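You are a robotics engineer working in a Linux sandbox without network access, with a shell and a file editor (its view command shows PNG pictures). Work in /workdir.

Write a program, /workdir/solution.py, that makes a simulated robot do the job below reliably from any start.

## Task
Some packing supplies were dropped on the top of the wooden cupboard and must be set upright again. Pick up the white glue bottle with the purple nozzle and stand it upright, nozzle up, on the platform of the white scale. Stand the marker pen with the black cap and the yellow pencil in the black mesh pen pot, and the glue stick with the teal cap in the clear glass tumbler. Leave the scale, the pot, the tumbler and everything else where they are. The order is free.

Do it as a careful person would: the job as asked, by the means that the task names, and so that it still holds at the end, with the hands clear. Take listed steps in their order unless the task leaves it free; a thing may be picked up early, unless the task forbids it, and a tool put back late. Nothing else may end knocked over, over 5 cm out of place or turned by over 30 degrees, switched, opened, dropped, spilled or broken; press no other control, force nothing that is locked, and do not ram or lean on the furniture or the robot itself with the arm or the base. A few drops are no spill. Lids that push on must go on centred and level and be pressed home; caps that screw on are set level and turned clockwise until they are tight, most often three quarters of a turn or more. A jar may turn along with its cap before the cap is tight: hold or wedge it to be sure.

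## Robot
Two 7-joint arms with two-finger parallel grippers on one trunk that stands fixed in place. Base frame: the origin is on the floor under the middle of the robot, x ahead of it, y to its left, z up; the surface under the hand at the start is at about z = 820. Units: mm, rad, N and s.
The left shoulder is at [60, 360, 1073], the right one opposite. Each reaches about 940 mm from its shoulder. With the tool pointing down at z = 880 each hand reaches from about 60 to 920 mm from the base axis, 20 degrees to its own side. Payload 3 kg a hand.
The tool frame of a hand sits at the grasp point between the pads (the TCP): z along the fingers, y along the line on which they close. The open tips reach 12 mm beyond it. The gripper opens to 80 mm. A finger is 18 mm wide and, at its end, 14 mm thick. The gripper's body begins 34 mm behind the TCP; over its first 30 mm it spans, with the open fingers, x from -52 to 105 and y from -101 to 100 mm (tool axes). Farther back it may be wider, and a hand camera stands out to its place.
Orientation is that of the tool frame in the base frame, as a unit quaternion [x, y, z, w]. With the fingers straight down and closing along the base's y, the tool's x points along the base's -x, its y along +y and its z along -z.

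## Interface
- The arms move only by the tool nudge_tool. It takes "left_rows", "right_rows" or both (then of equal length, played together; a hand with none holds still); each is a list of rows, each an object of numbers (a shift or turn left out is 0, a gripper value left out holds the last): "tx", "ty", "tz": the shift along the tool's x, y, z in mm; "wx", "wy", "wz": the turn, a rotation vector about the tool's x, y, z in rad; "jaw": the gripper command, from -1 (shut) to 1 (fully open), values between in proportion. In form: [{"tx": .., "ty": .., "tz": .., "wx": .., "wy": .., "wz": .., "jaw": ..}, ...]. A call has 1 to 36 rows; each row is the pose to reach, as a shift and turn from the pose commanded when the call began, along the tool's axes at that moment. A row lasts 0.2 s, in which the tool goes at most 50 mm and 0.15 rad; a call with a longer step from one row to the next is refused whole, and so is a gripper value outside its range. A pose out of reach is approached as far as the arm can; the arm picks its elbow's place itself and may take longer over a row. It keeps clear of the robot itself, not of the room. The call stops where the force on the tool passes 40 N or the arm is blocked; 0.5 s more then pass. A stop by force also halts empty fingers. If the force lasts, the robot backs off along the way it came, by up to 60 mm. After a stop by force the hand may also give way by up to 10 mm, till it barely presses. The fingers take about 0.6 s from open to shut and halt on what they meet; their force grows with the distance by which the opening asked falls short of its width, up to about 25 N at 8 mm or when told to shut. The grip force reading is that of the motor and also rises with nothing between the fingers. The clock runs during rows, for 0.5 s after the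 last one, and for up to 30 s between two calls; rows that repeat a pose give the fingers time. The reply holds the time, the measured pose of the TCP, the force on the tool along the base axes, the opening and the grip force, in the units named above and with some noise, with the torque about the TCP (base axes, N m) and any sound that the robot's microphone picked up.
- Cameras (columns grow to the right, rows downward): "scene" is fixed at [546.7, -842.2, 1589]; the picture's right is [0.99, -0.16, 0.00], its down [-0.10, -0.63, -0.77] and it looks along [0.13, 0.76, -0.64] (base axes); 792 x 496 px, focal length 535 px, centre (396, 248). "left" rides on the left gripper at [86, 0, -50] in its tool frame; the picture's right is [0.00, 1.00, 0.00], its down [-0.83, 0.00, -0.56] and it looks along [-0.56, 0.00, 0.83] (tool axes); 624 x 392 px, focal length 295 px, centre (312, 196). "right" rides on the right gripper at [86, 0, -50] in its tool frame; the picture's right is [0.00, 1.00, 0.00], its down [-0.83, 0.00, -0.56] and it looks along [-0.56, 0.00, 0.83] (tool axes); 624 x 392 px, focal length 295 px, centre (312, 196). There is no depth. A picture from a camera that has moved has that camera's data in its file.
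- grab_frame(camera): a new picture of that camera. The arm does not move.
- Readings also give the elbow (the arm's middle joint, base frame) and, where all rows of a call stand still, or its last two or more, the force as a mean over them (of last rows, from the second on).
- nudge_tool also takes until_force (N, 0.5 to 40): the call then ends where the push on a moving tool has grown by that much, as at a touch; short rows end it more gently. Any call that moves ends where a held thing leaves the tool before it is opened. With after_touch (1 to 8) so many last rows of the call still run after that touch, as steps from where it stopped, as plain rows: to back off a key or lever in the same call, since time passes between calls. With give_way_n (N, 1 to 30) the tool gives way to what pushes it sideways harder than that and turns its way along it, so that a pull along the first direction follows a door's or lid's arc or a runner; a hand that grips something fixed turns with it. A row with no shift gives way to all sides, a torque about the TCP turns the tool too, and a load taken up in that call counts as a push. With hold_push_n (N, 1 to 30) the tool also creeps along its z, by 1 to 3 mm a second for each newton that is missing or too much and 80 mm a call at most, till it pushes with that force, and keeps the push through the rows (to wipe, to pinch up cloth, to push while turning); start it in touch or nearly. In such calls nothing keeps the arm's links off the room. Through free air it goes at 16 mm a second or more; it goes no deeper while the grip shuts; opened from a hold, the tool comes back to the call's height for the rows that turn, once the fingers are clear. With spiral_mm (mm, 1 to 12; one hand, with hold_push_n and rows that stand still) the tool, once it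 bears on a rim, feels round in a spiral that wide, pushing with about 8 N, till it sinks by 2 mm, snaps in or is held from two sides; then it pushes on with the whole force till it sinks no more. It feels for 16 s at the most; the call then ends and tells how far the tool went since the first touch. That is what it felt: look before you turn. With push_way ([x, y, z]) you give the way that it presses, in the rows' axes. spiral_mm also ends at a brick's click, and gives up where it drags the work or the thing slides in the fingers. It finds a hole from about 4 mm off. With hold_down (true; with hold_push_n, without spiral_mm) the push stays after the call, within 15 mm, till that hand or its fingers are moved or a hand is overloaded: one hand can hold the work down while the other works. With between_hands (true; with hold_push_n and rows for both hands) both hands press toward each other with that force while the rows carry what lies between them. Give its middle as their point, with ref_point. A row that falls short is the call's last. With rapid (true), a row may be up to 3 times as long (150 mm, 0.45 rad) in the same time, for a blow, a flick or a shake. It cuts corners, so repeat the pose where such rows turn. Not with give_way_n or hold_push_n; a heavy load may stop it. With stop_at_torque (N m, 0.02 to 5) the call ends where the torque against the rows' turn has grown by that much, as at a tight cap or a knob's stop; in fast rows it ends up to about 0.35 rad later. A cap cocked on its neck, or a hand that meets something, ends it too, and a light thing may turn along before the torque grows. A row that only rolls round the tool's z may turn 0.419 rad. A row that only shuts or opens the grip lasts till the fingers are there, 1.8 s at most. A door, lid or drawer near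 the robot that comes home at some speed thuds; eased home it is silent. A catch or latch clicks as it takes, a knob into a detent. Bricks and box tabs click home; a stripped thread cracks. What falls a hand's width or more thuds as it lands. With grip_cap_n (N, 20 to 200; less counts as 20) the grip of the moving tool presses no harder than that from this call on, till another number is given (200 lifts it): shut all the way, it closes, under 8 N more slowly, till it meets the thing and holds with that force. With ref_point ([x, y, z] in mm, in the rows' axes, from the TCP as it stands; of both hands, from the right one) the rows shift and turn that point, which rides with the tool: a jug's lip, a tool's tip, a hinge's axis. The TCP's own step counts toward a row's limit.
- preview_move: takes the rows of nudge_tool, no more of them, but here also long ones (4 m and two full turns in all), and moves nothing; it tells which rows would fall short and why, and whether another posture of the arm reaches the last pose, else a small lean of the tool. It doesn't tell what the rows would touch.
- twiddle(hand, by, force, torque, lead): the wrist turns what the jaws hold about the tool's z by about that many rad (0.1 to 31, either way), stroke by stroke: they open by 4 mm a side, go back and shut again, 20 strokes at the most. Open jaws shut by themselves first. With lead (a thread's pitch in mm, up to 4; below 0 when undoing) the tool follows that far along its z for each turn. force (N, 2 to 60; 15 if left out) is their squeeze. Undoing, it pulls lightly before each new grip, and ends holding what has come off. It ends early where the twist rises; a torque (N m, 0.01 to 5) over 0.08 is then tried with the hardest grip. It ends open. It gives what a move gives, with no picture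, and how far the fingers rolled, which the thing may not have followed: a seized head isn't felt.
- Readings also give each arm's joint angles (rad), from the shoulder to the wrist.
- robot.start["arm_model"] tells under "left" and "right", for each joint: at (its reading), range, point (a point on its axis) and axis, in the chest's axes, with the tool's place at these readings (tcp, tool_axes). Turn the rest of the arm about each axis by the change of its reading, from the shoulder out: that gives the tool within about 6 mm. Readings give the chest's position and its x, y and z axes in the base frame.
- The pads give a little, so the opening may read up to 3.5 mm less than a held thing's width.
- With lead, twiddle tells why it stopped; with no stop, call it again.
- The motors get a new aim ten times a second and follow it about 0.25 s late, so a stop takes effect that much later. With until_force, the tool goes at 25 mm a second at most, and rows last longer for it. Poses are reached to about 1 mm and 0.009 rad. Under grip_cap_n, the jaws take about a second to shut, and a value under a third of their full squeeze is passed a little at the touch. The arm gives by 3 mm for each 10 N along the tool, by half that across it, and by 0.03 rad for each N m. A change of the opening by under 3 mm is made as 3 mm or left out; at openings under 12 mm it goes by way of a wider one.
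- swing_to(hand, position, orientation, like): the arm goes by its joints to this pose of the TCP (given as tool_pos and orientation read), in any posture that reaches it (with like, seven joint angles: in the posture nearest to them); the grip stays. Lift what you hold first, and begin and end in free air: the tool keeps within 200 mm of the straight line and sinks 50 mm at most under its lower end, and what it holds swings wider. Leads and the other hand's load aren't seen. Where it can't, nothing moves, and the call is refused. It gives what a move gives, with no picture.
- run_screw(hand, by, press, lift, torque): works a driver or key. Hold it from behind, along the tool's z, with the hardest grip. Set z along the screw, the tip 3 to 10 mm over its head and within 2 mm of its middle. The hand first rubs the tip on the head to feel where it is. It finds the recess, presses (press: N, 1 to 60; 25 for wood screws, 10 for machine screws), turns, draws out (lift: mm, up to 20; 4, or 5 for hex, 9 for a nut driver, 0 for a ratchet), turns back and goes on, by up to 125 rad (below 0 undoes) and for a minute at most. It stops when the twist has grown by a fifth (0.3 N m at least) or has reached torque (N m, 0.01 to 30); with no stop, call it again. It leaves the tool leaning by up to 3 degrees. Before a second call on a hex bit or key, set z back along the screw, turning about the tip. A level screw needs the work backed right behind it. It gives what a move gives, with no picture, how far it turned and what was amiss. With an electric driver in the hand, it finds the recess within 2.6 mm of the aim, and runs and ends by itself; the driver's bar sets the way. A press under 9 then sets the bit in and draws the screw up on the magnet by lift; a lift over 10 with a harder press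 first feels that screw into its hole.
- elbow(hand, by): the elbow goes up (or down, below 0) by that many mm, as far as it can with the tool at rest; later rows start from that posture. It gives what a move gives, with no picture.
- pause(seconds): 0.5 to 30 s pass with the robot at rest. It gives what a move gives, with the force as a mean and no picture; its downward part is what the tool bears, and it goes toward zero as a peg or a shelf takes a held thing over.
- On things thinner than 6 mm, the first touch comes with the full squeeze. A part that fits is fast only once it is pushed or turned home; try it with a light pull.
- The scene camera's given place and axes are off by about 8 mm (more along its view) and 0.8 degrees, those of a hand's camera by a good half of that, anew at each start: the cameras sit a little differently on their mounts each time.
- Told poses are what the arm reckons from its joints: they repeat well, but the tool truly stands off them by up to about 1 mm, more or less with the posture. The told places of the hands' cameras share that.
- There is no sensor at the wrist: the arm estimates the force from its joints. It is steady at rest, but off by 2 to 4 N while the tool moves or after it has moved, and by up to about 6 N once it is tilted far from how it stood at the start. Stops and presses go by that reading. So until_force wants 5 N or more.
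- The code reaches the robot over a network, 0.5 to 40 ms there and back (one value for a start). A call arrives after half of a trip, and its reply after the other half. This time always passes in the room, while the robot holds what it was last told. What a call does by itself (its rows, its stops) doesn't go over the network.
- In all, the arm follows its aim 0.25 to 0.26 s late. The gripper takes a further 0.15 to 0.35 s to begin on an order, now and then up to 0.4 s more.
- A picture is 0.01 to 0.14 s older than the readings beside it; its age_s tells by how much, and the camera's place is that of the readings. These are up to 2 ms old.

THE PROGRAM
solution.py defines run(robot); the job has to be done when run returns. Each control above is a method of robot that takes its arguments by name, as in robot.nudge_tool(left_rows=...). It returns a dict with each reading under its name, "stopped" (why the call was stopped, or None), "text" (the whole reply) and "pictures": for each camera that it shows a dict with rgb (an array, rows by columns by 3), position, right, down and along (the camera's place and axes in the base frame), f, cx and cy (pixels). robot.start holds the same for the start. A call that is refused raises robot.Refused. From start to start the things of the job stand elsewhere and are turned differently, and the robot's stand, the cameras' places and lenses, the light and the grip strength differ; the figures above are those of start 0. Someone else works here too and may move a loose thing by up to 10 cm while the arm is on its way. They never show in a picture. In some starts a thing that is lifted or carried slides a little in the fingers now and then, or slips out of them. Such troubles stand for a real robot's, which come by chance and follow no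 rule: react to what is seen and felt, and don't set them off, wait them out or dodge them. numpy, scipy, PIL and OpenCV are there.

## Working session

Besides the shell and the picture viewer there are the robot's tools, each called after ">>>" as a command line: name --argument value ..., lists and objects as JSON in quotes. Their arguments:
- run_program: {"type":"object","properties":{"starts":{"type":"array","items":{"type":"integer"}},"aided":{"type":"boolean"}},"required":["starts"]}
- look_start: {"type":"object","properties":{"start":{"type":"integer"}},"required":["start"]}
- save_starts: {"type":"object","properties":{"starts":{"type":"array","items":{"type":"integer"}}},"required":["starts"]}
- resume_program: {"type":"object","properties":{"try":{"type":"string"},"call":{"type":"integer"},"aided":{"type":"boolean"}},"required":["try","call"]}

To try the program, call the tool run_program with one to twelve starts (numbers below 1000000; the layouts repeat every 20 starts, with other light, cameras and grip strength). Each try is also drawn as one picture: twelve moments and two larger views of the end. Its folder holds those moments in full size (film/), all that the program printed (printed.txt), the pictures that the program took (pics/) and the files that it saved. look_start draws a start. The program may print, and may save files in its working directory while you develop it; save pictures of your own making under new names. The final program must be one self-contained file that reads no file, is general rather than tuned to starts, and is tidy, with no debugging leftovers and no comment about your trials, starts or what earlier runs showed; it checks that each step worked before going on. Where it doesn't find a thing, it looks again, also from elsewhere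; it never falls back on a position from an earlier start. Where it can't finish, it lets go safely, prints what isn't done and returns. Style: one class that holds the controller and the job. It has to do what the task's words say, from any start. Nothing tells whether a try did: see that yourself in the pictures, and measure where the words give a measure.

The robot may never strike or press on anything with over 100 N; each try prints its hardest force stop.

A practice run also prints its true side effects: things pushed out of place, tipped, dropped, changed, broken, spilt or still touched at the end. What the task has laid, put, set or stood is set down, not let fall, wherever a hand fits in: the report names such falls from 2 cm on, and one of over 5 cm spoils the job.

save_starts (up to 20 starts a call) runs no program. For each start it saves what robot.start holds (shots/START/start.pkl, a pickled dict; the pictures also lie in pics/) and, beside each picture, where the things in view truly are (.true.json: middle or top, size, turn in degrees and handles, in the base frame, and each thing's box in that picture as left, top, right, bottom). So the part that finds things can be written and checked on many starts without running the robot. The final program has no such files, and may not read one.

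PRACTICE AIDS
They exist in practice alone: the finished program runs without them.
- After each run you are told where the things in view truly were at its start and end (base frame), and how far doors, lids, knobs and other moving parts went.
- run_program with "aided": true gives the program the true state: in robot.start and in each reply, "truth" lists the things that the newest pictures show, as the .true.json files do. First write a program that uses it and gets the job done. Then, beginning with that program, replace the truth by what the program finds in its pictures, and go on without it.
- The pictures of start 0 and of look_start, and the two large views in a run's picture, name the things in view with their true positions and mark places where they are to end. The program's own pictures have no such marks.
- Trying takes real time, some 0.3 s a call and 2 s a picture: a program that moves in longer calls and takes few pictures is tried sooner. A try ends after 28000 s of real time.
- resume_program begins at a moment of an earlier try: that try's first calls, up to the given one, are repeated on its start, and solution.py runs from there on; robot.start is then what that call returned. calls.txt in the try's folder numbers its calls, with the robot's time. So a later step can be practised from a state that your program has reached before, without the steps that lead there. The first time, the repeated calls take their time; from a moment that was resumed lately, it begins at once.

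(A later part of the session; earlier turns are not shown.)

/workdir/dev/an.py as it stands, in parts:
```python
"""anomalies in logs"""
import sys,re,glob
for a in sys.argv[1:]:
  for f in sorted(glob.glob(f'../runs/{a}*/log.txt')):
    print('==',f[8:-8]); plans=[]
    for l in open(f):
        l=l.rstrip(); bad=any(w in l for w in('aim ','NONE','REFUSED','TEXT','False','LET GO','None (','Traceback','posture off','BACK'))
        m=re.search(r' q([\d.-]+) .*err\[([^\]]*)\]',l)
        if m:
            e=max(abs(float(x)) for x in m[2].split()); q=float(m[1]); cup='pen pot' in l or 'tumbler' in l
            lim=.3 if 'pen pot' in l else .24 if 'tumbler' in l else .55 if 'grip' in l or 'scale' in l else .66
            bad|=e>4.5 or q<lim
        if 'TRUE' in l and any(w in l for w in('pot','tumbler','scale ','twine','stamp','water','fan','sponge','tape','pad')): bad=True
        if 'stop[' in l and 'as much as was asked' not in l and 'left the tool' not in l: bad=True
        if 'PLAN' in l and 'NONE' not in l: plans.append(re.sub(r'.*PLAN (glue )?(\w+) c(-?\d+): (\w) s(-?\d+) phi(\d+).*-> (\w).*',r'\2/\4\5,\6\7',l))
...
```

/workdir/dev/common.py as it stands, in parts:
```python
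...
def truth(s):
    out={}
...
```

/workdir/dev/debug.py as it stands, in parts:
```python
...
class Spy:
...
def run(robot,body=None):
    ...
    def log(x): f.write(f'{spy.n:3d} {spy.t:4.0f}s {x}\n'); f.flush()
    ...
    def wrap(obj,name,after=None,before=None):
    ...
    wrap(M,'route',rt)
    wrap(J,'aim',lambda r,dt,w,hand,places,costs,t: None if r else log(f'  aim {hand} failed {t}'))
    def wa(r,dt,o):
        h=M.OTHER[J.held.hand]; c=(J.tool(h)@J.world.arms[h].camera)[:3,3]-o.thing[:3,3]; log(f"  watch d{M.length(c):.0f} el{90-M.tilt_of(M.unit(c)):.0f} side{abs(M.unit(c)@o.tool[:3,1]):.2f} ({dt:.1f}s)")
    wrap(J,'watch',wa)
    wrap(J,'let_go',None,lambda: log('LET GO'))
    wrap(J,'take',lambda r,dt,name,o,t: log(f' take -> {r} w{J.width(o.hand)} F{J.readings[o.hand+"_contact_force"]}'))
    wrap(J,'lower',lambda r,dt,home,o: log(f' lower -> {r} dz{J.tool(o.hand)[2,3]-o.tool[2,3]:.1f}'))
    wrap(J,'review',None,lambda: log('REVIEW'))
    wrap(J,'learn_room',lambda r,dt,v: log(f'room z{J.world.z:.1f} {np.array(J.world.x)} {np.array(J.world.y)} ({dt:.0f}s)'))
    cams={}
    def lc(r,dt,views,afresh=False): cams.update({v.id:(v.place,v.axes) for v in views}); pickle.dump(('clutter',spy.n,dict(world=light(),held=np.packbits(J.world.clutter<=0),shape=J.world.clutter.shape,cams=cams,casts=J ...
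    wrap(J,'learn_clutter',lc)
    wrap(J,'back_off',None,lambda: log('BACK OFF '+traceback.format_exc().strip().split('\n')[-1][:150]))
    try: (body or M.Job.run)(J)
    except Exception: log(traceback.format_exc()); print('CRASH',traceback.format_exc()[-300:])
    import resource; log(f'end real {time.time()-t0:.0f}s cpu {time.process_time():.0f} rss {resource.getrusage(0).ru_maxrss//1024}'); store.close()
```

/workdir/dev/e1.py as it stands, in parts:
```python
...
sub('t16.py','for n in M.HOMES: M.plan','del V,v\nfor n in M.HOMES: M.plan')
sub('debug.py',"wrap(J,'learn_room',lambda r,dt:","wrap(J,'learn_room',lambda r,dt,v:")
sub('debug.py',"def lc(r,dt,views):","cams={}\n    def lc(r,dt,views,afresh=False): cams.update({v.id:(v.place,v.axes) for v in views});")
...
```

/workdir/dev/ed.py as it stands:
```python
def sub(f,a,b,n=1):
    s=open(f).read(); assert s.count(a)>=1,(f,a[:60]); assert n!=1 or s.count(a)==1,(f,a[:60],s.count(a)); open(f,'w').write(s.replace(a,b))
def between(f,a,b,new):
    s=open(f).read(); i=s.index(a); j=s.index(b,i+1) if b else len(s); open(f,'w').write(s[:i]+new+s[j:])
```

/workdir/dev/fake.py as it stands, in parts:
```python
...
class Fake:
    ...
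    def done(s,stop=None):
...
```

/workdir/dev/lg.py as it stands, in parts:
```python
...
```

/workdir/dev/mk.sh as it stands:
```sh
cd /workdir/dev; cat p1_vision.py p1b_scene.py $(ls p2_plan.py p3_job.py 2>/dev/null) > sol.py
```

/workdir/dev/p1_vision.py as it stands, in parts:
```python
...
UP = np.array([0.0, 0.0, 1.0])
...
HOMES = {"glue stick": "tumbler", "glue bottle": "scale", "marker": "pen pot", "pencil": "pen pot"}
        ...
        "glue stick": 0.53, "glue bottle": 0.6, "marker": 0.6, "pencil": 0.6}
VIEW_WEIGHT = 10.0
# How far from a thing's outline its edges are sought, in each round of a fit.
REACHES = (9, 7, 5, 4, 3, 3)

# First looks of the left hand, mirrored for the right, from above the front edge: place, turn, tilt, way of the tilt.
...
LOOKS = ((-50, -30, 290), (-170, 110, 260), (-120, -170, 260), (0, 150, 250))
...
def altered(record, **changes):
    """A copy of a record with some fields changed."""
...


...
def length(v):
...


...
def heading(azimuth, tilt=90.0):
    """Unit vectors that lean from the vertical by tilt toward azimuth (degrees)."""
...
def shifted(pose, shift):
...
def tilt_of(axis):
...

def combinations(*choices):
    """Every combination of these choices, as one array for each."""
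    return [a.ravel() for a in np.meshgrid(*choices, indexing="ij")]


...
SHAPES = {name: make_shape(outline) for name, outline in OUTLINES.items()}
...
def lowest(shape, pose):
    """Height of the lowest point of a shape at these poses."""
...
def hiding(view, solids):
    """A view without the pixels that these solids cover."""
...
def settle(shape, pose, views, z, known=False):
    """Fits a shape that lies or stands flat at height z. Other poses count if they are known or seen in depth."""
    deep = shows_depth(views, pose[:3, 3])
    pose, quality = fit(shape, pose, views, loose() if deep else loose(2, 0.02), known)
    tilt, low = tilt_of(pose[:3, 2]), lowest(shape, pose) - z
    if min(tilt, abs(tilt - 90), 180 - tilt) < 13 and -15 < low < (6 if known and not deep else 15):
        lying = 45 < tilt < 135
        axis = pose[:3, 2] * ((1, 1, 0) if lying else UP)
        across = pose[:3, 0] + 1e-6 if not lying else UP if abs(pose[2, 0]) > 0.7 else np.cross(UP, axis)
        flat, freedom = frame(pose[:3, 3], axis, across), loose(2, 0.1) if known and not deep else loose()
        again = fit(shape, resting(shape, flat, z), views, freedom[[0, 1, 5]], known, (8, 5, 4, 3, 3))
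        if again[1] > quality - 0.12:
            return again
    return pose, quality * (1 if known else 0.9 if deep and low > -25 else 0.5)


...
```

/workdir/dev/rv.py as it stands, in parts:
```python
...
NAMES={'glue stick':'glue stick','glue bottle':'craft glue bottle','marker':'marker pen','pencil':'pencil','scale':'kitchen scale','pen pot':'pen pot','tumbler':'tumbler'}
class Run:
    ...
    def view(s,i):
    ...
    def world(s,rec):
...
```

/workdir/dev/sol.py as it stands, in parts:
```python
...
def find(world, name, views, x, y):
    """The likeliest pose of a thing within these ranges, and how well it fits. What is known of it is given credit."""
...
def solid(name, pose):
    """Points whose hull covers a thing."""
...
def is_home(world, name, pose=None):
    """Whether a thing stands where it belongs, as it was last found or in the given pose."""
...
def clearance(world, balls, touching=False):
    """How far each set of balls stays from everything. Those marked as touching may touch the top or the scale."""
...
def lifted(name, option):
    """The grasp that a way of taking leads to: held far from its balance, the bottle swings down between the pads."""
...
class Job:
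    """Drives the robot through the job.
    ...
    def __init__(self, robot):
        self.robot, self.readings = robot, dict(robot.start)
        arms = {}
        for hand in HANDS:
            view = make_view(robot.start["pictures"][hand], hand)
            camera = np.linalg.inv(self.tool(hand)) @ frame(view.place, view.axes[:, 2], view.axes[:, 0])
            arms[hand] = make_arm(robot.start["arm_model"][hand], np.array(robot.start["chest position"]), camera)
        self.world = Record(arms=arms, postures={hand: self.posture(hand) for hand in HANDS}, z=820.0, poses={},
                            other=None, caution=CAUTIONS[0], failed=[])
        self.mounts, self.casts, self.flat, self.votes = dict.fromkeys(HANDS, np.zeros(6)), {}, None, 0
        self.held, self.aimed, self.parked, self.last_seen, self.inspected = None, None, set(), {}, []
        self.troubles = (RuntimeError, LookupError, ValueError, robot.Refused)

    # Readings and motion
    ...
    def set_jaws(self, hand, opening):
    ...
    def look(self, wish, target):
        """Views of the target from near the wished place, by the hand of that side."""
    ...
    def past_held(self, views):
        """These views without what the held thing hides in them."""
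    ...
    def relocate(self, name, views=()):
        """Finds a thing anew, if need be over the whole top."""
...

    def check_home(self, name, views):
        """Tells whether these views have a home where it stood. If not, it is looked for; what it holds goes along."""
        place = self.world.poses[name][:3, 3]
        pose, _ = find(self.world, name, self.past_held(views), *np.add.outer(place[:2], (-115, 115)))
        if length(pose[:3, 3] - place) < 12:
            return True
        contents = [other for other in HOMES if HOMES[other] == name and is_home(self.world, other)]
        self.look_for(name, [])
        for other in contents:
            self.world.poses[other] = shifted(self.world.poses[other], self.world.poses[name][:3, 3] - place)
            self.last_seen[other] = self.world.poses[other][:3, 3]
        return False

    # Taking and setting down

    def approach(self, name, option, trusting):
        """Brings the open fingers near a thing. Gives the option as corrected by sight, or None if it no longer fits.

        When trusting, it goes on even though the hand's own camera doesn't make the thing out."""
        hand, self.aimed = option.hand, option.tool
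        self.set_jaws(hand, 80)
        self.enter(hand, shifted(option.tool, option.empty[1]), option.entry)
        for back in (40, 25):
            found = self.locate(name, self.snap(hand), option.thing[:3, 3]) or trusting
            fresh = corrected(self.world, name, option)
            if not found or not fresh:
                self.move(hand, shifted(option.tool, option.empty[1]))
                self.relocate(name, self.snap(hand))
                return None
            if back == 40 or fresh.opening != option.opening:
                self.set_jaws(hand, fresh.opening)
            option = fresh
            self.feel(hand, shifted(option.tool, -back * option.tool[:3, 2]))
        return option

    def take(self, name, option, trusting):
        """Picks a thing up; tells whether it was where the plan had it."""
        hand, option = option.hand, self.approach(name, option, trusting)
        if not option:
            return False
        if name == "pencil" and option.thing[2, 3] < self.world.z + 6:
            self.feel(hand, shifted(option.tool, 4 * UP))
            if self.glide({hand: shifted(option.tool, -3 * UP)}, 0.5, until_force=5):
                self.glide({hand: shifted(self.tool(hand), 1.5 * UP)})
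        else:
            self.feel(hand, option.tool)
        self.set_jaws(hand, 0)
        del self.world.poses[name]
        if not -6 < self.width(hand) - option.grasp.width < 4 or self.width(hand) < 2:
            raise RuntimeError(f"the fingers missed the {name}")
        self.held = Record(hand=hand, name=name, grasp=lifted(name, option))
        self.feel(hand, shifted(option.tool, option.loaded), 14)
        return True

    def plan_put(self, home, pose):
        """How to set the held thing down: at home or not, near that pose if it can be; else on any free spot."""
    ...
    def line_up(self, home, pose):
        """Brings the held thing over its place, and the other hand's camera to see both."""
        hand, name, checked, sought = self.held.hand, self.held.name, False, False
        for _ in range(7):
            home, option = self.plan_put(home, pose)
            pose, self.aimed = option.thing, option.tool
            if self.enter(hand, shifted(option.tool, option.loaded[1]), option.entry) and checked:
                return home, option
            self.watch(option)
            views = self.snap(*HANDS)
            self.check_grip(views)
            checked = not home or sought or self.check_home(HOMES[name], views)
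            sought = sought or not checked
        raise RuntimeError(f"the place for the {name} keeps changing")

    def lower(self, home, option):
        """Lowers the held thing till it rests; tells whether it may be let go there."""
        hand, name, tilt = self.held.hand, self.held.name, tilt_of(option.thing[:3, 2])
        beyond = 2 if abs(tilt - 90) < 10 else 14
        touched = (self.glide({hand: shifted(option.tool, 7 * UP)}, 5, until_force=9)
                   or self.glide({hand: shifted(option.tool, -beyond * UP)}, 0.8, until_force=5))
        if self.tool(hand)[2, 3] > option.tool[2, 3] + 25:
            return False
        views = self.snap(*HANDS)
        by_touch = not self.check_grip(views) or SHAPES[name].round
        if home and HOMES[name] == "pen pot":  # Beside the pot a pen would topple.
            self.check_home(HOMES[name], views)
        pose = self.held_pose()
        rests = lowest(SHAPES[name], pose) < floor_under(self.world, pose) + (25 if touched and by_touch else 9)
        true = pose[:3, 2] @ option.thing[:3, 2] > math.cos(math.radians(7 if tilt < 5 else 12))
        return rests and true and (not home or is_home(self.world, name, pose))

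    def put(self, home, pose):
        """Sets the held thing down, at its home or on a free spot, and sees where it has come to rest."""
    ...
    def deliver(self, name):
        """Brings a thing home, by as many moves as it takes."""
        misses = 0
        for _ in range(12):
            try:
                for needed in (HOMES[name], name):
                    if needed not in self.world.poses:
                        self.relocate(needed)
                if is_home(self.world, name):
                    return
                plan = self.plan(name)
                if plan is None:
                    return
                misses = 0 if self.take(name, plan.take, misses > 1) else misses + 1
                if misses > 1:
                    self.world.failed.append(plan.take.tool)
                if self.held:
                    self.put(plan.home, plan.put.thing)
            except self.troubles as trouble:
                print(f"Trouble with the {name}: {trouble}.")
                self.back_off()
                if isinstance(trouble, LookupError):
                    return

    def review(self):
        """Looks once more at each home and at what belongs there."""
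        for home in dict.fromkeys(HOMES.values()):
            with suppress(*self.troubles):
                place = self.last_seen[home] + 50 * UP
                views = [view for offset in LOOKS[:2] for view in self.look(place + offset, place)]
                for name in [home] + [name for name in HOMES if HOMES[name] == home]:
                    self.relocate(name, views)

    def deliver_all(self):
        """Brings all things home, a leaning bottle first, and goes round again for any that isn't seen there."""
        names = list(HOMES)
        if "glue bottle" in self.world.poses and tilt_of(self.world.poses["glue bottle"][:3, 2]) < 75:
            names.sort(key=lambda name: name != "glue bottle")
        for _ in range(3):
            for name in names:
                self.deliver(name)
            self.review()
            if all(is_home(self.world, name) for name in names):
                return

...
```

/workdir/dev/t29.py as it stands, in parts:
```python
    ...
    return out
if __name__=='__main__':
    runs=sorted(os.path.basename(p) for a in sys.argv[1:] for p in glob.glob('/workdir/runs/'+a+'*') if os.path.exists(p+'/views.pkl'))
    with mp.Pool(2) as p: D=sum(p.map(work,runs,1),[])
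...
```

```bash
cd /workdir/dev; python lg.py 018_start143 66 250 -a | grep -v -E "take -> True|INHAND|watch d|route" | cut -c1-140 | head -90
```

```text
 66 123s TRUE stick moved [-1 2 0] to [806, -58.0, 869] tilt 0
 70 128s find stick v[23, 24] q0.90 [805 -58.6 869 ] t0 err[-0.6 -0.6 -0 ] tt0 
 70 128s PLAN stick c4: r s40 phi45 w24/50 g3.0 [t45 cam^ c4.7] @[805 -58.6 869 ] -> HOME r s40 phi45 w24/33 g3.0 [t45 cam^ c17.6] @[959 -26
 75 138s find stick v[25] q0.97 [806 -58 869 ] t0 err[0.1 -0 -0 ] tt0 
 79 145s find stick v[26] q0.82 [806 -58.5 869 ] t0 err[0.1 -0.5 -0 ] tt0 
 83 156s FAKE shift of ['tumbler'] by [54.1 24.7 0 ]
 83 156s put stage r s40 phi45 w24/50 g3.0 [t45 cam^ c4.5] @[926 -300 869] 
 85 157s TRUE tumbler moved [-15 -12 9] to [945, -277, 875] tilt 21
 89 163s grip v[27, 28] ok=True q0.55 moved[1.1 -0.2 4.8] 0.6deg tilt1 err[5.9 -3.2 3.1] tt8 w23.7 
 89 163s put stage r s35 phi46 w24/50 g0.0 [t46 cam^ c3.1] @[926 -300 869] 
 90 163s TRUE tumbler moved [-2 -2 1] to [943, -280, 876] tilt 25
 91 164s TRUE tumbler moved [-7 -6 1] to [936, -286, 877] tilt 35
 91 166s stop[nudge_tool] hand): the force on the tool changed by as much as was asked; the commanded pose now lies on the row's line, as fa
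 91 166s lower -> False dz46.4
 92 166s TRUE tumbler moved [7 5 -1] to [943, -281, 876] tilt 26
 92 167s put stage r s35 phi46 w24/50 g0.0 [t46 cam^ c3.1] @[926 -300 869] 
 97 170s grip v[29, 30] ok=True q0.51 moved[-0.3 0.1 -0 ] 0.1deg tilt0 err[5.8 -3.6 3.1] tt7 w23.7 
 97 170s put stage r s35 phi45 w24/50 g0.0 [t45 cam^ c3.1] @[926 -300 869] 
 99 172s TRUE tumbler moved [-8 -6 2] to [936, -286, 877] tilt 35
 99 174s stop[nudge_tool] hand): the force on the tool changed by as much as was asked; the commanded pose now lies on the row's line, as fa
 99 174s lower -> False dz46.6
100 174s TRUE tumbler moved [7 6 -1] to [943, -280, 876] tilt 25
100 175s put stage r s35 phi45 w24/50 g0.0 [t45 cam^ c3.1] @[926 -300 869] 
105 177s grip v[31, 32] ok=True q0.52 moved[-0.1 0 1.7] 0.4deg tilt1 err[5.8 -2.9 5.1] tt8 w23.7 
105 177s put stage r s33 phi46 w24/50 g0.0 [t46 cam^ c3.3] @[926 -300 869] 
107 179s TRUE tumbler moved [-7 -7 1] to [936, -287, 877] tilt 35
107 181s stop[nudge_tool] hand): the force on the tool changed by as much as was asked; the commanded pose now lies on the row's line, as fa
107 181s lower -> False dz48.1
108 181s TRUE tumbler moved [7 7 -1] to [943, -280, 876] tilt 25
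108 182s BACK OFF RuntimeError: the stick does not come to rest
109 182s TRUE tumbler moved [21 15 -10] to [964, -265, 866] tilt 0
109 184s put stage r s33 phi46 w24/50 g0.0 [t46 cam^ c3.3] @[806 -60 869] 
116 195s grip v[33, 34] ok=True q0.72 moved[-5.4 0.1 -6.8] 6.3deg tilt6 err[-0.1 0.7 1.3] tt6 w23.7 
116 195s put stage r s40 phi52 w24/50 g0.0 [t52 cam^ c3.6] @[806 -60 869] 
119 203s stop[nudge_tool] hand): the force on the tool changed by as much as was asked; the commanded pose now lies on the row's line, as fa
122 204s grip v[35, 36] ok=True q0.70 moved[-0 -0.2 0.3] 0.1deg tilt0 err[0.6 -0 0.8] tt0 w23.7 
122 204s lower -> True dz0.5
127 210s find stick v[37, 38] q0.93 [806 -61 869 ] t0 err[-0.5 -0 1 ] tt0 
127 210s PLAN stick c4: NONE 
144 232s PLAN stick c4: NONE 
161 257s PLAN stick c4: NONE 
161 257s PLAN stick c-3: NONE 
161 257s PLAN stick c-10: NONE 
161 257s PLAN stick c-17: NONE 
161 257s PLAN bottle c4: r s-20 phi77 w66/80 g0.2 [t13 cam^ c4.0] @[819 -259 841] -> stage r s-20 phi77 w66/80 g0.2 [t13 cam^ c18.7] @[706 0
166 283s find bottle v[49] q1.00 [818 -259 841] t90 err[0.6 -0.1 0.5] tt90 
170 290s find bottle v[50] q0.96 [818 -259 841] t90 err[0.7 -0.4 0.5] tt90 
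174 301s put stage r s-20 phi77 w66/80 g0.2 [t13 cam^ c3.2] @[706 0 841] 
180 308s grip v[51, 52] ok=True q0.58 moved[-0.1 20.5 25.3] 40.3deg tilt49 err[-0.4 21.5 42.3] tt90 w61.7 
180 308s put stage r s-47 phi37 w66/80 g0.0 [t37 camv c4.9] @[806 -280 908] 
188 321s grip v[53, 54] ok=True q0.77 moved[19.2 -0.2 -43.4] 39.5deg tilt39 err[0.2 -0 1.2] tt40 w61.7 
188 321s put stage r s-20 phi76 w66/80 g0.0 [t14 cam^ c2.0] @[766 -280 841] 
195 334s grip v[55, 56] ok=True q0.82 moved[0 -0.3 -0.5] 0.3deg tilt90 err[0.3 0.7 -0.9] tt91 w61.7 
195 334s put stage r s-19 phi76 w66/80 g0.0 [t14 cam^ c1.7] @[766 -280 841] 
201 342s grip v[57, 58] ok=True q0.84 moved[-0.1 -0.1 0.1] 0.1deg tilt90 err[0.7 -0 -0.5] tt91 w61.7 
201 342s lower -> True dz-1.1
202 342s TRUE craft bottle moved [2 -1 0] to [767, -280, 841] tilt 90
206 347s find bottle v[59, 60] q1.01 [766 -280 841] t90 err[-0.2 -0.7 0.5] tt90 
206 347s PLAN bottle c4: r s-10 phi77 w66/80 g0.8 [t13 cam^ c2.1] @[766 -280 841] -> stage r s-10 phi77 w66/80 g0.8 [t13 cam^ c15.7] @[706 0
211 361s find bottle v[61] q1.01 [767 -280 841] t90 err[0.4 -0.3 0.5] tt90 
215 368s find bottle v[62] q0.92 [767 -280 841] t90 err[0.1 -0.6 0.5] tt90 
219 380s put stage r s-10 phi77 w66/80 g0.8 [t13 cam^ c2.8] @[706 0 841] 
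225 386s grip v[63, 64] ok=True q0.71 moved[0.3 0 -0.5] 0.7deg tilt90 err[0.1 0.7 -0.7] tt90 w62.8 
225 386s put stage r s-10 phi76 w66/80 g0.0 [t14 cam^ c2.2] @[706 0 841] 
231 395s grip v[65, 66] ok=True q0.76 moved[0.6 0.4 4 ] 2.2deg tilt92 err[1.3 1.1 2.9] tt90 w62.8 
231 395s lower -> True dz-0.6
236 402s find bottle v[67, 68] q0.92 [706 -1.7 841] t90 err[0.4 -0.7 -0.5] tt90 
236 402s PLAN bottle c4: l s0 phi77 w66/80 g1.2 [t13 camv c2.9] @[706 -1.7 841] -> HOME l s0 phi77 w66/80 g1.2 [t77 cam^ c7.8] @[814 350 926
241 416s find bottle v[69] q0.93 [705 -4 841] t90 err[-0.3 -3 -0.5] tt90 
245 423s find bottle v[70] q0.93 [705 -3.6 841] t90 err[-0.3 -2.6 -0.5] tt90 
249 435s FAKE shift of ['scale'] by [95.6 -10 0 ]
249 435s put HOME l s0 phi77 w66/80 g1.2 [t77 cam^ c5.8] @[909 340 926 ] 
```

```bash
cd /workdir/dev; python lg.py 018_start151 195 470 | grep -v -E "route" | cut -c1-150 | head -70
```

```text
198 377s INHAND [34.9 1.2 5.1] w15.8 g26.2 z963
207 399s touch F[-1.4, -0.4, 0.5] z834
215 405s PLAN marker c4: r s46 phi57 w17/43 g0.9 [t33 cam^ c3.7] @[646 -59.7 828] -> HOME r s46 phi57 w17/31 g0.9 [t49 camv c11.6] @[839 -224 891] 
228 433s INHAND [33.7 -1 29.6] w19.4 g26.1 z965
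228 439s FAKE shift of ['pen pot'] by [-8 44.4 0 ]
234 447s find pen pot v[65, 66] q0.17 [829 -215 820] t0 err[-8.7 10.4] tt0 
237 451s find pen pot v[67] q0.15 [831 -224 820] t0 err[-6.2 1.6] tt0 
240 454s find pen pot v[67, 68] q0.15 [830 -220 820] t0 err[-7.5 5.4] tt0 
240 454s aim left failed [829 -181 820]
240 454s find pen pot v[67, 68] q0.15 [830 -220 820] t0 err[-7.5 5.4] tt0 
243 457s find pen pot v[67, 68, 69] q0.17 [835 -216 820] t0 err[-2.5 9.1] tt0 
250 467s touch F[-0.5, 0.0, 2.7] z1031
250 467s lower -> False dz93.4
256 472s find pen pot v[72, 73] q0.18 [839 -230 820] t0 err[1.3 -4.6] tt0 
259 476s find pen pot v[74] q0.16 [831 -224 820] t0 err[-6.2 1.6] tt0 
262 480s find pen pot v[74, 75] q0.15 [830 -220 820] t0 err[-7.5 5.4] tt0 
262 480s aim left failed [829 -181 820]
262 480s find pen pot v[74, 75] q0.15 [830 -220 820] t0 err[-7.5 5.4] tt0 
265 483s find pen pot v[74, 75, 76] q0.17 [835 -216 820] t0 err[-2.5 9.1] tt0 
272 493s touch F[-0.3, -0.6, 2.3] z1031
272 493s lower -> False dz93.3
278 497s find pen pot v[79, 80] q0.17 [839 -230 820] t0 err[1.3 -4.6] tt0 
281 501s find pen pot v[81] q0.16 [831 -224 820] t0 err[-6.2 1.6] tt0 
284 504s find pen pot v[81, 82] q0.15 [830 -219 820] t0 err[-7.5 6.6] tt0 
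284 504s aim left failed [829 -181 820]
284 504s find pen pot v[81, 82] q0.15 [830 -219 820] t0 err[-7.5 6.6] tt0 
287 507s find pen pot v[81, 82, 83] q0.16 [830 -218 820] t0 err[-7.5 7.9] tt0 
294 517s touch F[-0.4, -0.1, 3.2] z1031
294 517s lower -> False dz93.5
295 518s BACK OFF RuntimeError: the marker does not come to rest
305 538s touch F[-1.6, 2.2, 2.3] z837
313 544s PLAN marker c4: r s32 phi57 w17/43 g0.1 [t33 cam^ c2.8] @[666 -80.4 828] -> HOME r s32 phi57 w17/26 g0.1 [t49 camv c11.8] @[830 -179 891] 
325 564s INHAND [23.3 -1.6 23.6] w19.4 g25.6 z965
332 582s find pen pot v[94, 95] q0.15 [831 -218 820] t0 err[-6.2 7.9] tt0 
335 586s find pen pot v[96] q0.20 [831 -224 820] t0 err[-6.2 1.6] tt0 
338 589s find pen pot v[96, 97] q0.16 [831 -223 820] t0 err[-6.2 2.9] tt0 
338 589s aim left failed [829 -181 820]
338 589s find pen pot v[96, 97] q0.16 [831 -223 820] t0 err[-6.2 2.9] tt0 
341 592s find pen pot v[96, 97, 98] q0.17 [831 -219 820] t0 err[-6.2 6.6] tt0 
348 603s touch F[0.2, -1.0, 3.2] z1019
348 603s lower -> False dz93.6
354 607s find pen pot v[101, 102] q0.16 [830 -216 820] t0 err[-7.5 9.1] tt0 
357 611s find pen pot v[103] q0.19 [830 -224 820] t0 err[-7.5 1.6] tt0 
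360 613s find pen pot v[103, 104] q0.15 [830 -219 820] t0 err[-7.5 6.6] tt0 
360 613s aim left failed [829 -181 820]
360 613s find pen pot v[103, 104] q0.15 [830 -219 820] t0 err[-7.5 6.6] tt0 
363 617s find pen pot v[103, 104, 105] q0.17 [831 -219 820] t0 err[-6.2 6.6] tt0 
370 626s touch F[-1.2, -1.5, 3.1] z1019
370 626s lower -> False dz93.6
376 630s find pen pot v[108, 109] q0.16 [831 -220 820] t0 err[-6.2 5.4] tt0 
379 635s find pen pot v[110] q0.21 [830 -224 820] t0 err[-7.5 1.6] tt0 
382 637s find pen pot v[110, 111] q0.17 [830 -220 820] t0 err[-7.5 5.4] tt0 
386 644s find pen pot v[110, 111, 112] q0.24 [836 -225 820] t0 err[-1.2 0.4] tt0 
390 649s find pen pot v[111, 112, 113] q0.20 [836 -225 820] t0 err[-1.2 0.4] tt0 
397 661s touch F[-1.3, -0.2, 2.0] z1019
397 661s lower -> False dz93.4
398 662s BACK OFF RuntimeError: the marker does not come to rest
408 682s touch F[1.2, 0.8, 2.8] z838
412 682s TRUE marker pen moved [1 1 -2] to [668, -78.0, 830] tilt 1
416 688s PLAN marker c4: r s46 phi57 w17/43 g0.9 [t33 cam^ c3.2] @[667 -79.3 828] -> HOME r s46 phi57 w17/31 g0.9 [t49 camv c12.2] @[831 -183 891] 
429 714s INHAND [35.1 -1 31.7] w19.4 g25.8 z964
435 731s aim left failed [829 -181 820]
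447 755s touch F[0.2, 2.3, 1.2] z939
450 756s find pen pot v[129, 130] q0.04 [850 -211 820] t0 err[12.5 14.1] tt0 
450 756s aim left failed [836 -226 820]
453 760s find pen pot v[131] q0.15 [839 -229 820] t0 err[1.3 -3.4] tt0 
453 760s aim left failed [836 -226 820]
453 760s find pen pot v[131] q0.15 [839 -229 820] t0 err[1.3 -3.4] tt0 
456 764s find pen pot v[131, 132] q0.20 [836 -225 820] t0 err[-1.2 0.4] tt0 
457 764s TRUE marker pen moved [7 -12 -2] to [846, -240, 890] tilt 69
```

```bash
cd /workdir/dev; grep -h -A14 "FAKE shift of \['scale'\]" ../runs/018_start15[45]/log.txt | grep -E "FAKE|find scale|aim" | cut -c1-130; python lg.py 018_start155 195 345 | grep -v -E "route" | cut -c1-150 | head -60
```

```text
168  314s FAKE shift of ['scale'] by [-22.1   0.    0. ]
174  322s  find scale v[51, 52] q0.39 [695.9 245.  820.5] t0 err[-0.1 -5. ] tt0 (0.6s)
174  322s   aim right failed [673.4 250.  820.5]
152  299s FAKE shift of ['scale'] by [-33.1  26.9   0. ]
158  306s  find scale v[46, 47] q0.37 [697.4 148.9 819.8] t0 err[ 1.4 -1.1] tt0 (0.5s)
158  306s   aim right failed [662.4 178.9 819.8]
201 438s touch F[0.0, -0.7, 1.7] z834
205 439s TRUE marker pen moved [0 -1 -1] to [668, -1.0, 829] tilt 0
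209 445s PLAN marker c4: r s46 phi57 w17/43 g0.9 [t33 cam^ c4.1] @[668 0.2 828] -> HOME r s46 phi57 w17/31 g0.9 [t49 camv c13.6] @[943 -398 890] 
223 471s INHAND [16.6 -10.3 59.9] w0.0 g23.2 z828
223 473s stop[nudge_tool] hand): the held thing left the tool; the commanded pose is now the measured one F[1.9, 1.1, 1.8] z869
223 473s BACK OFF RuntimeError: the marker slipped out of the fingers
232 483s PLAN marker c4: r s46 phi77 w17/43 g0.9 [t13 camv c4.8] @[673 7.8 828] -> HOME r s46 phi77 w17/43 g0.9 [t69 cam^ c17.3] @[932 -398 890] 
243 506s touch F[0.6, 0.2, 2.1] z851Traceback (most recent call last):
  File "/workdir/dev/lg.py", line 13, in <module>
    if 'changed by as much' in l: l=l[:10]+' touch '+l[l.index(' F['):]
                                                       ~~~~~~~^^^^^^^
ValueError: substring not found
```

```bash
cd /workdir/dev; sed -i "s/if 'changed by as much' in l: l=/if 'changed by as much' in l and ' F[' in l: l=/" lg.py; python lg.py 018_start155 205 345 -a | grep -v -E "route" | cut -c1-150 | head -70
```

```text
205 439s TRUE marker pen moved [0 -1 -1] to [668, -1.0, 829] tilt 0
209 445s find marker v[61, 62] q0.96 [668 0.2 828] t90 err[0.3 1.2 -0.6] tt0 
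209 445s PLAN marker c4: r s46 phi57 w17/43 g0.9 [t33 cam^ c4.1] @[668 0.2 828] -> HOME r s46 phi57 w17/31 g0.9 [t49 camv c13.6] @[943 -398 890] 
215 459s find marker v[63] q1.01 [667 -1.7 828] t90 err[-0.4 -0.7 -0.6] tt0 
219 466s find marker v[64] q1.04 [667 -1.4 828] t90 err[-0.4 -0.4 -0.6] tt0 
223 471s INHAND [16.6 -10.3 59.9] w0.0 g23.2 z828
223 473s stop[nudge_tool] hand): the held thing left the tool; the commanded pose is now the measured one F[1.9, 1.1, 1.8] z869
223 473s BACK OFF RuntimeError: the marker slipped out of the fingers
232 483s find marker v[65, 66] q0.83 [673 7.8 828] t90 err[0.2 -0.2 0.4] tt54 
232 483s PLAN marker c4: r s46 phi77 w17/43 g0.9 [t13 camv c4.8] @[673 7.8 828] -> HOME r s46 phi77 w17/43 g0.9 [t69 cam^ c17.3] @[932 -398 890] 
237 496s find marker v[67] q0.99 [672 6.8 828] t90 err[-0.6 -1.2 0.4] tt54 
241 502s find marker v[68] q0.92 [672 6.7 828] t90 err[-0.3 -1.3 0.4] tt54 
243 506s stop[nudge_tool] hand): the force on the tool changed by as much as was asked; the commanded pose now lies on the row's line, as far along as
243 506s BACK OFF RuntimeError: the right hand did not get there: stopped in row 4 (right hand): the force on the tool changed by as much as was asked
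245 509s PLAN marker c4: r s46 phi57 w17/43 g0.9 [t33 cam^ c5.1] @[672 6.7 828] -> HOME r s46 phi57 w17/31 g0.9 [t49 camv c13.8] @[943 -398 890] 
249 519s find marker v[69] q1.06 [672 7.1 828] t90 err[-0.1 -0.9 0.4] tt54 
253 526s find marker v[70] q1.03 [672 7.2 828] t90 err[-0.4 -0.8 0.4] tt54 
255 528s stop[nudge_tool] hand): the force on the tool changed by as much as was asked; the commanded pose now lies on the row's line, as far along as
255 528s BACK OFF RuntimeError: the right hand did not get there: stopped in row 4 (right hand): the force on the tool changed by as much as was asked
257 532s PLAN marker c4: r s56 phi77 w17/43 g2.9 [t13 cam^ c5.7] @[672 7.2 828] -> HOME r s56 phi77 w17/43 g2.9 [t69 camv c19.5] @[943 -398 890] 
261 544s find marker v[71] q0.97 [672 7.3 828] t90 err[-0.3 -0.7 0.4] tt54 
265 550s find marker v[72] q0.92 [672 7.4 828] t90 err[-0.6 -0.6 0.4] tt54 
267 554s stop[nudge_tool] hand): the force on the tool changed by as much as was asked; the commanded pose now lies on the row's line, as far along as
267 554s BACK OFF RuntimeError: the right hand did not get there: stopped in row 5 (right hand): the force on the tool changed by as much as was asked
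269 557s PLAN marker c4: r s32 phi90 w17/43 g0.1 [t0 cam^ c2.7] @[672 7.4 828] -> stage r s32 phi90 w17/43 g0.1 [t0 cam^ c17.7] @[668 -280 828] 
273 567s find marker v[73] q0.99 [672 7.3 828] t90 err[-0.5 -0.7 0.4] tt54 
277 574s find marker v[74] q0.97 [672 7.3 828] t90 err[-0.8 -0.7 0.4] tt54 
281 579s INHAND [31.6 -0.3 6 ] w17.0 g31.1 z963
281 585s take -> True w17.0 F[2.4, 1.0, -1.8]
281 585s put stage r s32 phi90 w17/43 g0.1 [t0 cam^ c2.2] @[668 -280 828] 
284 592s watch d464 el31 side0.83 
287 593s grip v[75, 76] ok=True q0.72 moved[0.1 0.6 0.2] 0.5deg tilt90 err[-0.3 -0.3 0.6] tt54 w17.0 
287 593s put stage r s32 phi90 w17/43 g0.0 [t2 cam^ c2.0] @[668 -280 828] 
290 601s stop[nudge_tool] hand): the force on the tool changed by as much as was asked; the commanded pose now lies on the row's line, as far along as
293 602s grip v[77, 78] ok=True q0.82 moved[0.2 -0.3 0.8] 1.2deg tilt89 err[0.2 -1 1 ] tt59 w16.8 
293 602s lower -> True dz0.8
294 602s TRUE marker pen moved [0 -1 0] to [668, -280, 829] tilt 36
298 607s find marker v[79, 80] q1.00 [667 -281 828] t90 err[-0.9 -1 -0.6] tt36 
298 607s PLAN marker c4: r s46 phi65 w17/43 g0.9 [t25 cam^ c3.0] @[667 -281 828] -> HOME r s46 phi65 w17/31 g0.9 [t57 camv c13.1] @[943 -398 890] 
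303 618s find marker v[81] q1.00 [667 -281 828] t90 err[-0.1 -1.1 -0.6] tt36 
307 625s find marker v[82] q0.96 [667 -280 828] t90 err[-0.8 -0.8 -0.6] tt36 
310 629s TRUE marker pen moved [1 0 0] to [669, -280, 829] tilt 53
311 630s INHAND [39.5 -1.7 25.9] w17.2 g31.2 z965
311 637s take -> True w17.2 F[1.5, 1.0, 0.2]
311 637s FAKE shift of ['pen pot'] by [-24.6 -22.6 0 ]
311 637s put HOME r s46 phi65 w17/31 g0.9 [t57 camv c11.0] @[918 -421 890] 
314 646s watch d465 el21 side0.47 
317 647s grip v[83, 84] ok=True q0.61 moved[-0.2 -0 -1 ] 2.0deg tilt6 err[0.1 1.3 0 ] tt86 w17.0 
317 647s find pen pot v[83, 84] q0.45 [940 -401 819] t0 err[1.9 -4.8] tt0 
317 647s aim left failed [915 -419 819]
320 652s find pen pot v[85] q0.27 [943 -399 819] t0 err[4.4 -2.3] tt0 
320 652s put HOME r s47 phi63 w17/31 g0.0 [t55 camv c12.8] @[946 -400 890] 
324 662s watch d466 el21 side0.48 
327 663s grip v[86, 87] ok=True q0.64 moved[0.6 -0.3 0.1] 2.3deg tilt6 err[0.4 1.1 0.2] tt85 w17.0 
327 663s put HOME r s47 phi61 w17/31 g0.0 [t53 camv c8.8] @[946 -400 890] 
330 673s stop[nudge_tool] hand): the force on the tool changed by as much as was asked; the commanded pose now lies on the row's line, as far along as
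333 674s grip v[88, 89] ok=True q0.62 moved[-0.3 0.1 -0.3] 0.1deg tilt8 err[0.5 0.9 0.2] tt84 w17.0 
333 674s find pen pot v[88, 89] q0.08 [937 -396 819] t0 err[-1.8 0.2] tt0 
333 674s lower -> True dz0.7
334 674s TRUE marker pen moved [1 5 -6] to [946, -397, 885] tilt 58
338 680s find marker v[90, 91] q0.92 [947 -397 884] t30 err[1 -0 -0.8] tt58 
338 680s PLAN pencil c4: r s55 phi65 w8/34 g1.0 [t25 cam^ c3.8] @[718 -108 823] -> HOME r s55 phi65 w8/34 g1.0 [t57 camv c14.1] @[937 -420 908] 
343 695s find pencil v[92] q1.06 [717 -109 823] t90 err[0 0.6 -0.4] tt1 
```

```bash
cd /workdir/dev; python - <<'EOF'
from ed import *
p='p3_job.py'
between(p,'    def check_home(self, name, views):','    # Taking and setting down','''    def check_home(self, name, views):
        """Tells whether a home stands where it stood, by these views; after two alarms it is taken to."""
        place = self.world.poses[name][:3, 3]
        pose, quality = find(self.world, name, self.past_held(views), *np.add.outer(place[:2], (-115, 115)))
        if length(pose[:3, 3] - place) < 12 or quality < GLIMPSED[name] or self.alarms[name] == 2:
            return True
        self.alarms[name] += 1
        self.unsure.add(name)
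        return False

    def review(self, homes):
        """Looks anew at these homes and at what belongs there."""
        for home in homes:
            self.unsure.discard(home)
            with suppress(*self.troubles):
                place = self.last_seen[home] + 50 * UP
                views = [view for offset in LOOKS[:2] for view in self.look(place + offset, place)]
                self.relocate(home, views)
                for name in HOMES:
                    if HOMES[name] == home and length(self.last_seen[name] - place) < 150:
                        self.relocate(name, views)

''')
between(p,'    def review(self):','    def deliver_all(self):','')
sub(p,'''            self.review()
''','''            self.review(self.alarms)
''')
sub(p,'''        self.held, self.aimed, self.parked, self.last_seen, self.inspected = None, None, set(), {}, []
''','''        self.held, self.aimed, self.parked, self.last_seen, self.inspected = None, None, set(), {}, []
        self.unsure, self.alarms = set(), dict.fromkeys(HOMES.values(), 0)
''')
sub(p,'''        hand, self.aimed = option.hand, option.tool
        self.set_jaws(hand, 80)
''','''        hand, self.aimed = option.hand, option.tool
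        self.unsure |= {other for other, pose in self.world.poses.items()
                        if other not in SHAPES and length((pose - option.tool)[:2, 3]) < 160}
        self.set_jaws(hand, 80)
''')
sub(p,'''        self.held = Record(hand=hand, name=name, grasp=lifted(name, option))
''','''        origin = option.thing if askew(option.thing) < 3 else None
        self.held = Record(hand=hand, name=name, grasp=lifted(name, option), origin=origin)
''')
sub(p,'''        """Brings the held thing over its place, and the other hand's camera to see both."""
        hand, name, checked, sought = self.held.hand, self.held.name, False, False
''','''        """Brings the held thing over its place, and the other hand's camera to see both.

        If its home seems to have been moved, the thing goes back to where it lay."""
        hand, name, checked = self.held.hand, self.held.name, False
''')
sub(p,'''            checked = not home or sought or self.check_home(HOMES[name], views)
            sought = sought or not checked
''','''            checked = not home or self.check_home(HOMES[name], views)
            if not checked:
                home, pose = False, self.held.origin
''')
sub(p,'''        if home and HOMES[name] == "pen pot":  # Beside the pot a pen would topple.
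            self.check_home(HOMES[name], views)
''','''        if home and HOMES[name] == "pen pot" and not self.check_home("pen pot", views):
            return False
''')
sub(p,'''            try:
                for needed in (HOMES[name], name):''','''            try:
                self.review(sorted(self.unsure))
                for needed in (HOMES[name], name):''')
p='p1_vision.py'
sub(p,'''VIEW_WEIGHT = 10.0
''','''VIEW_WEIGHT = 10.0
# How well a home has to fit at another place for that to be worth a closer look.
GLIMPSED = {"pen pot": 0.11, "tumbler": 0.0, "scale": 0.3}
''')
sub(p,'''def combinations(*choices):''','''def askew(pose):
    """By how many degrees a thing in this pose is off both standing and lying."""
    return abs((tilt_of(pose[:3, 2]) + 45) % 90 - 45)


def combinations(*choices):''')
sub(p,'''    if min(tilt, abs(tilt - 90), 180 - tilt) < 13 and''','''    if askew(pose) < 13 and''')
EOF
sed -i 's/^        print(.*$/&/' t29.py; sh mk.sh; awk 'length>120' sol.py; cat > t30.py <<'EOF'
"""quality of the false and the true peaks of homes while a thing is held over them"""
from rv import *
import os,multiprocessing as mp,collections
cv2.setNumThreads(1)
def work(run):
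    R=Run(run); W=None; out=[]
    for r in R.recs:
        if 'world' in r[2]: W=r[2]['world']
        if r[0]!='grip': continue
        name=r[2]['held'].name; n=M.HOMES[name]; P=r[2]['tool']@np.linalg.inv(r[2]['held'].grasp.pose); k=W.poses[n]
        if np.linalg.norm((P-k)[:2,3])>45: continue
        V=[M.hiding(R.view(i),[M.solid(name,P)]) for i in r[2]['ids']]; pl=k[:3,3]; low=M.lowest(M.SHAPES[name],P)-W.z<35
        t=V[-1].truth.get(NAMES[n])
        if np.linalg.norm(pl[:2]-t['centre'][:2])>10: continue
        Q,q=M.find(W,n,V,*np.add.outer(pl[:2],(-115,115))); out.append((n,bool(low),bool(np.linalg.norm(Q[:3,3]-pl)>12),round(float(q),2)))
    return out
if __name__=='__main__':
    runs=sorted(os.path.basename(p) for a in sys.argv[1:] for p in glob.glob('/workdir/runs/'+a+'*') if os.path.exists(p+'/views.pkl'))
    with mp.Pool(2) as p: D=sum(p.map(work,runs,1),[])
    G=collections.defaultdict(list)
    for r in D: G[r[:3]].append(r[3])
    for k,v in sorted(G.items()): print(k,len(v),sorted(v) if k[2] else np.percentile(v,[0,5,10,25,50]).round(2).tolist())
EOF
OMP_NUM_THREADS=1 OPENBLAS_NUM_THREADS=1 timeout 570 python t30.py 012 014 015 017 2>&1 | tail -12
```

```text
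('pen pot', False, False) 74 [0.1, 0.15, 0.18, 0.22, 0.28]
('pen pot', True, False) 69 [0.05, 0.1, 0.13, 0.15, 0.18]
('pen pot', True, True) 4 [0.03, 0.03, 0.04, 0.07]
('scale', False, False) 33 [0.25, 0.26, 0.33, 0.51, 0.58]
('scale', False, True) 10 [0.17, 0.19, 0.19, 0.19, 0.19, 0.25, 0.26, 0.26, 0.27, 0.27]
('scale', True, False) 41 [0.18, 0.18, 0.21, 0.29, 0.4]
('tumbler', False, False) 38 [0.17, 0.19, 0.25, 0.29, 0.38]
('tumbler', True, False) 26 [0.1, 0.11, 0.12, 0.15, 0.18]
('tumbler', True, True) 12 [0.07, 0.1, 0.11, 0.12, 0.14, 0.17, 0.18, 0.18, 0.18, 0.18, 0.19, 0.21]
```

```bash
cd /workdir/dev; python - <<'EOF'
from ed import *
p='p3_job.py'
sub(p,'self.review(self.alarms)','self.review(set(HOMES.values()))')
sub(p,'self.review(sorted(self.unsure))','self.review(self.unsure)')
sub(p,'''        for home in homes:
            self.unsure.discard(home)''','''        for home in sorted(homes):
            self.unsure.discard(home)''')
sub('p1_vision.py','"pen pot": 0.11,','"pen pot": 0.09,')
sub('debug.py',"wrap(J,'review',None,lambda: log('REVIEW'))","wrap(J,'review',None,lambda h: h and log(f'REVIEW {sorted(h)}'))\n    wrap(J,'check_home',lambda r,dt,n,v: r or log(f'ALARM {n}'))")
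sub('an.py',"'BACK'))","'BACK','ALARM','FAKE'))")
EOF
sh mk.sh; cp sol.py bak/sol_019.py; cat > stub_home.py <<'EOF'
import sys; sys.path.insert(0,'/workdir/dev')
import numpy as np, debug, sol as M
def body(J):
    rng=np.random.default_rng(int(abs(J.readings['right_tool_pos'][1])*10)); put=J.put; done=set()
    def put2(home,pose):
        name=J.held.name; h=M.HOMES[name]
        if home and h not in done and (name!='marker' or rng.random()<.5):
            done.add(h); W=J.world; group=[h]+[o for o in M.HOMES if M.HOMES[o]==h and M.is_home(W,o)]; old=dict(W.poses)
            rest=M.altered(W,poses={k:v for k,v in W.poses.items() if k not in group}); tries=0
            for _ in range(300):
                s=M.heading(rng.uniform(0,360))*rng.uniform(20,100); pts=M.solid(h,M.shifted(old[h],s+(0,0,6)))
                if M.clearance(rest,np.c_[pts,np.zeros(len(pts))][None],True)[0]<6 or pts[:,0].min()<W.x[0]+10: continue
                for k in group: W.poses[k]=M.shifted(old[k],s)
                tries+=1
                if M.Job.plan_put(J,True,M.shifted(pose,s))[0]: break
                if tries>8: s=np.zeros(3); break
            else: s=np.zeros(3)
            for k in group: W.poses[k]=M.shifted(old[k],s); J.last_seen[k]=W.poses[k][:3,3]
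            pose=M.shifted(pose,s); J.log(f'FAKE shift of {group} by {s}')
        return put(home,pose)
    J.put=put2; M.Job.run(J)
def run(robot): debug.run(robot,body)
EOF
sed -n '/def check_home/,/def approach/p;/def line_up/,/def put/p' sol.py; sed -n 1,20p fake.py; timeout 400 python fake.py L1 2>&1 | tail -20
```

```text
    def check_home(self, name, views):
        """Tells whether a home stands where it stood, by these views; after two alarms it is taken to."""
        place = self.world.poses[name][:3, 3]
        pose, quality = find(self.world, name, self.past_held(views), *np.add.outer(place[:2], (-115, 115)))
        if length(pose[:3, 3] - place) < 12 or quality < GLIMPSED[name] or self.alarms[name] == 2:
            return True
        self.alarms[name] += 1
        self.unsure.add(name)
        return False

    def review(self, homes):
        """Looks anew at these homes and at what belongs there."""
        for home in sorted(homes):
            self.unsure.discard(home)
            with suppress(*self.troubles):
                place = self.last_seen[home] + 50 * UP
                views = [view for offset in LOOKS[:2] for view in self.look(place + offset, place)]
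                self.relocate(home, views)
                for name in HOMES:
                    if HOMES[name] == home and length(self.last_seen[name] - place) < 150:
                        self.relocate(name, views)

    # Taking and setting down

    def approach(self, name, option, trusting):
    def line_up(self, home, pose):
        """Brings the held thing over its place, and the other hand's camera to see both.

        If its home seems to have been moved, the thing goes back to where it lay."""
        hand, name, checked = self.held.hand, self.held.name, False
        for _ in range(7):
            home, option = self.plan_put(home, pose)
            pose, self.aimed = option.thing, option.tool
            if self.enter(hand, shifted(option.tool, option.loaded[1]), option.entry) and checked:
                return home, option
            self.watch(option)
            views = self.snap(*HANDS)
            self.check_grip(views)
            checked = not home or self.check_home(HOMES[name], views)
            if not checked:
                home, pose = False, self.held.origin
        raise RuntimeError(f"the place for the {name} keeps changing")

    def lower(self, home, option):
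        """Lowers the held thing till it rests; tells whether it may be let go there."""
        hand, name, tilt = self.held.hand, self.held.name, tilt_of(option.thing[:3, 2])
        beyond = 2 if abs(tilt - 90) < 10 else 14
        touched = (self.glide({hand: shifted(option.tool, 7 * UP)}, 5, until_force=9)
                   or self.glide({hand: shifted(option.tool, -beyond * UP)}, 0.8, until_force=5))
        if self.tool(hand)[2, 3] > option.tool[2, 3] + 25:
            return False
        views = self.snap(*HANDS)
        by_touch = not self.check_grip(views) or SHAPES[name].round
        if home and HOMES[name] == "pen pot" and not self.check_home("pen pot", views):
            return False
        pose = self.held_pose()
        rests = lowest(SHAPES[name], pose) < floor_under(self.world, pose) + (25 if touched and by_touch else 9)
        true = pose[:3, 2] @ option.thing[:3, 2] > math.cos(math.radians(7 if tilt < 5 else 12))
        return rests and true and (not home or is_home(self.world, name, pose))

    def put(self, home, pose):
"""kinematic stand-in for the robot; truth-based perception. fake.py L3 R17 ... (layout or random)"""
import sys,time,traceback,numpy as np,sol as M,common
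from t3 import world
from debug import d
from scipy.spatial.transform import Rotation as Rot
np.set_printoptions(precision=0,suppress=True,linewidth=200)
M.shows_depth=lambda *a: True
def gap(W,n):
    if n in M.CUPS:
        b=np.array([np.r_[W.poses[n][:2,3],W.z+h,41] for h in(42,55)]); return M.clearance(M.altered(M.without(W,n),caution=-4),b,True)
    return M.clearance(M.altered(M.without(W,n),caution=-4),M.placed(W.poses[n],M.thing_balls(M.SHAPES[n])),True)
def layout(a):
    k=int(a[1:]); W=world(k%20)
    if a[0]=='L': return W
    r=np.random.default_rng(k); o=W.poses['scale'][:3,3]-[696,250,0]; o[2]=W.z
    for n in('glue stick','marker','glue bottle','tumbler','pen pot'): del W.poses[n]
    def put(n,x,y,ax,need=0):
        for _ in range(500):
            p=o+[r.uniform(*x),r.uniform(*y),0]; A=ax(); P=M.frame(p,A,np.cross([0,1e-3,1],A))
            W.poses[n]=M.resting(M.SHAPES[n],P,W.z) if n in M.SHAPES else P
L1 ok 39s  stick:l2s |  stick:r3H | bottle:r7H | marker:l3H | pencil:l3H
```

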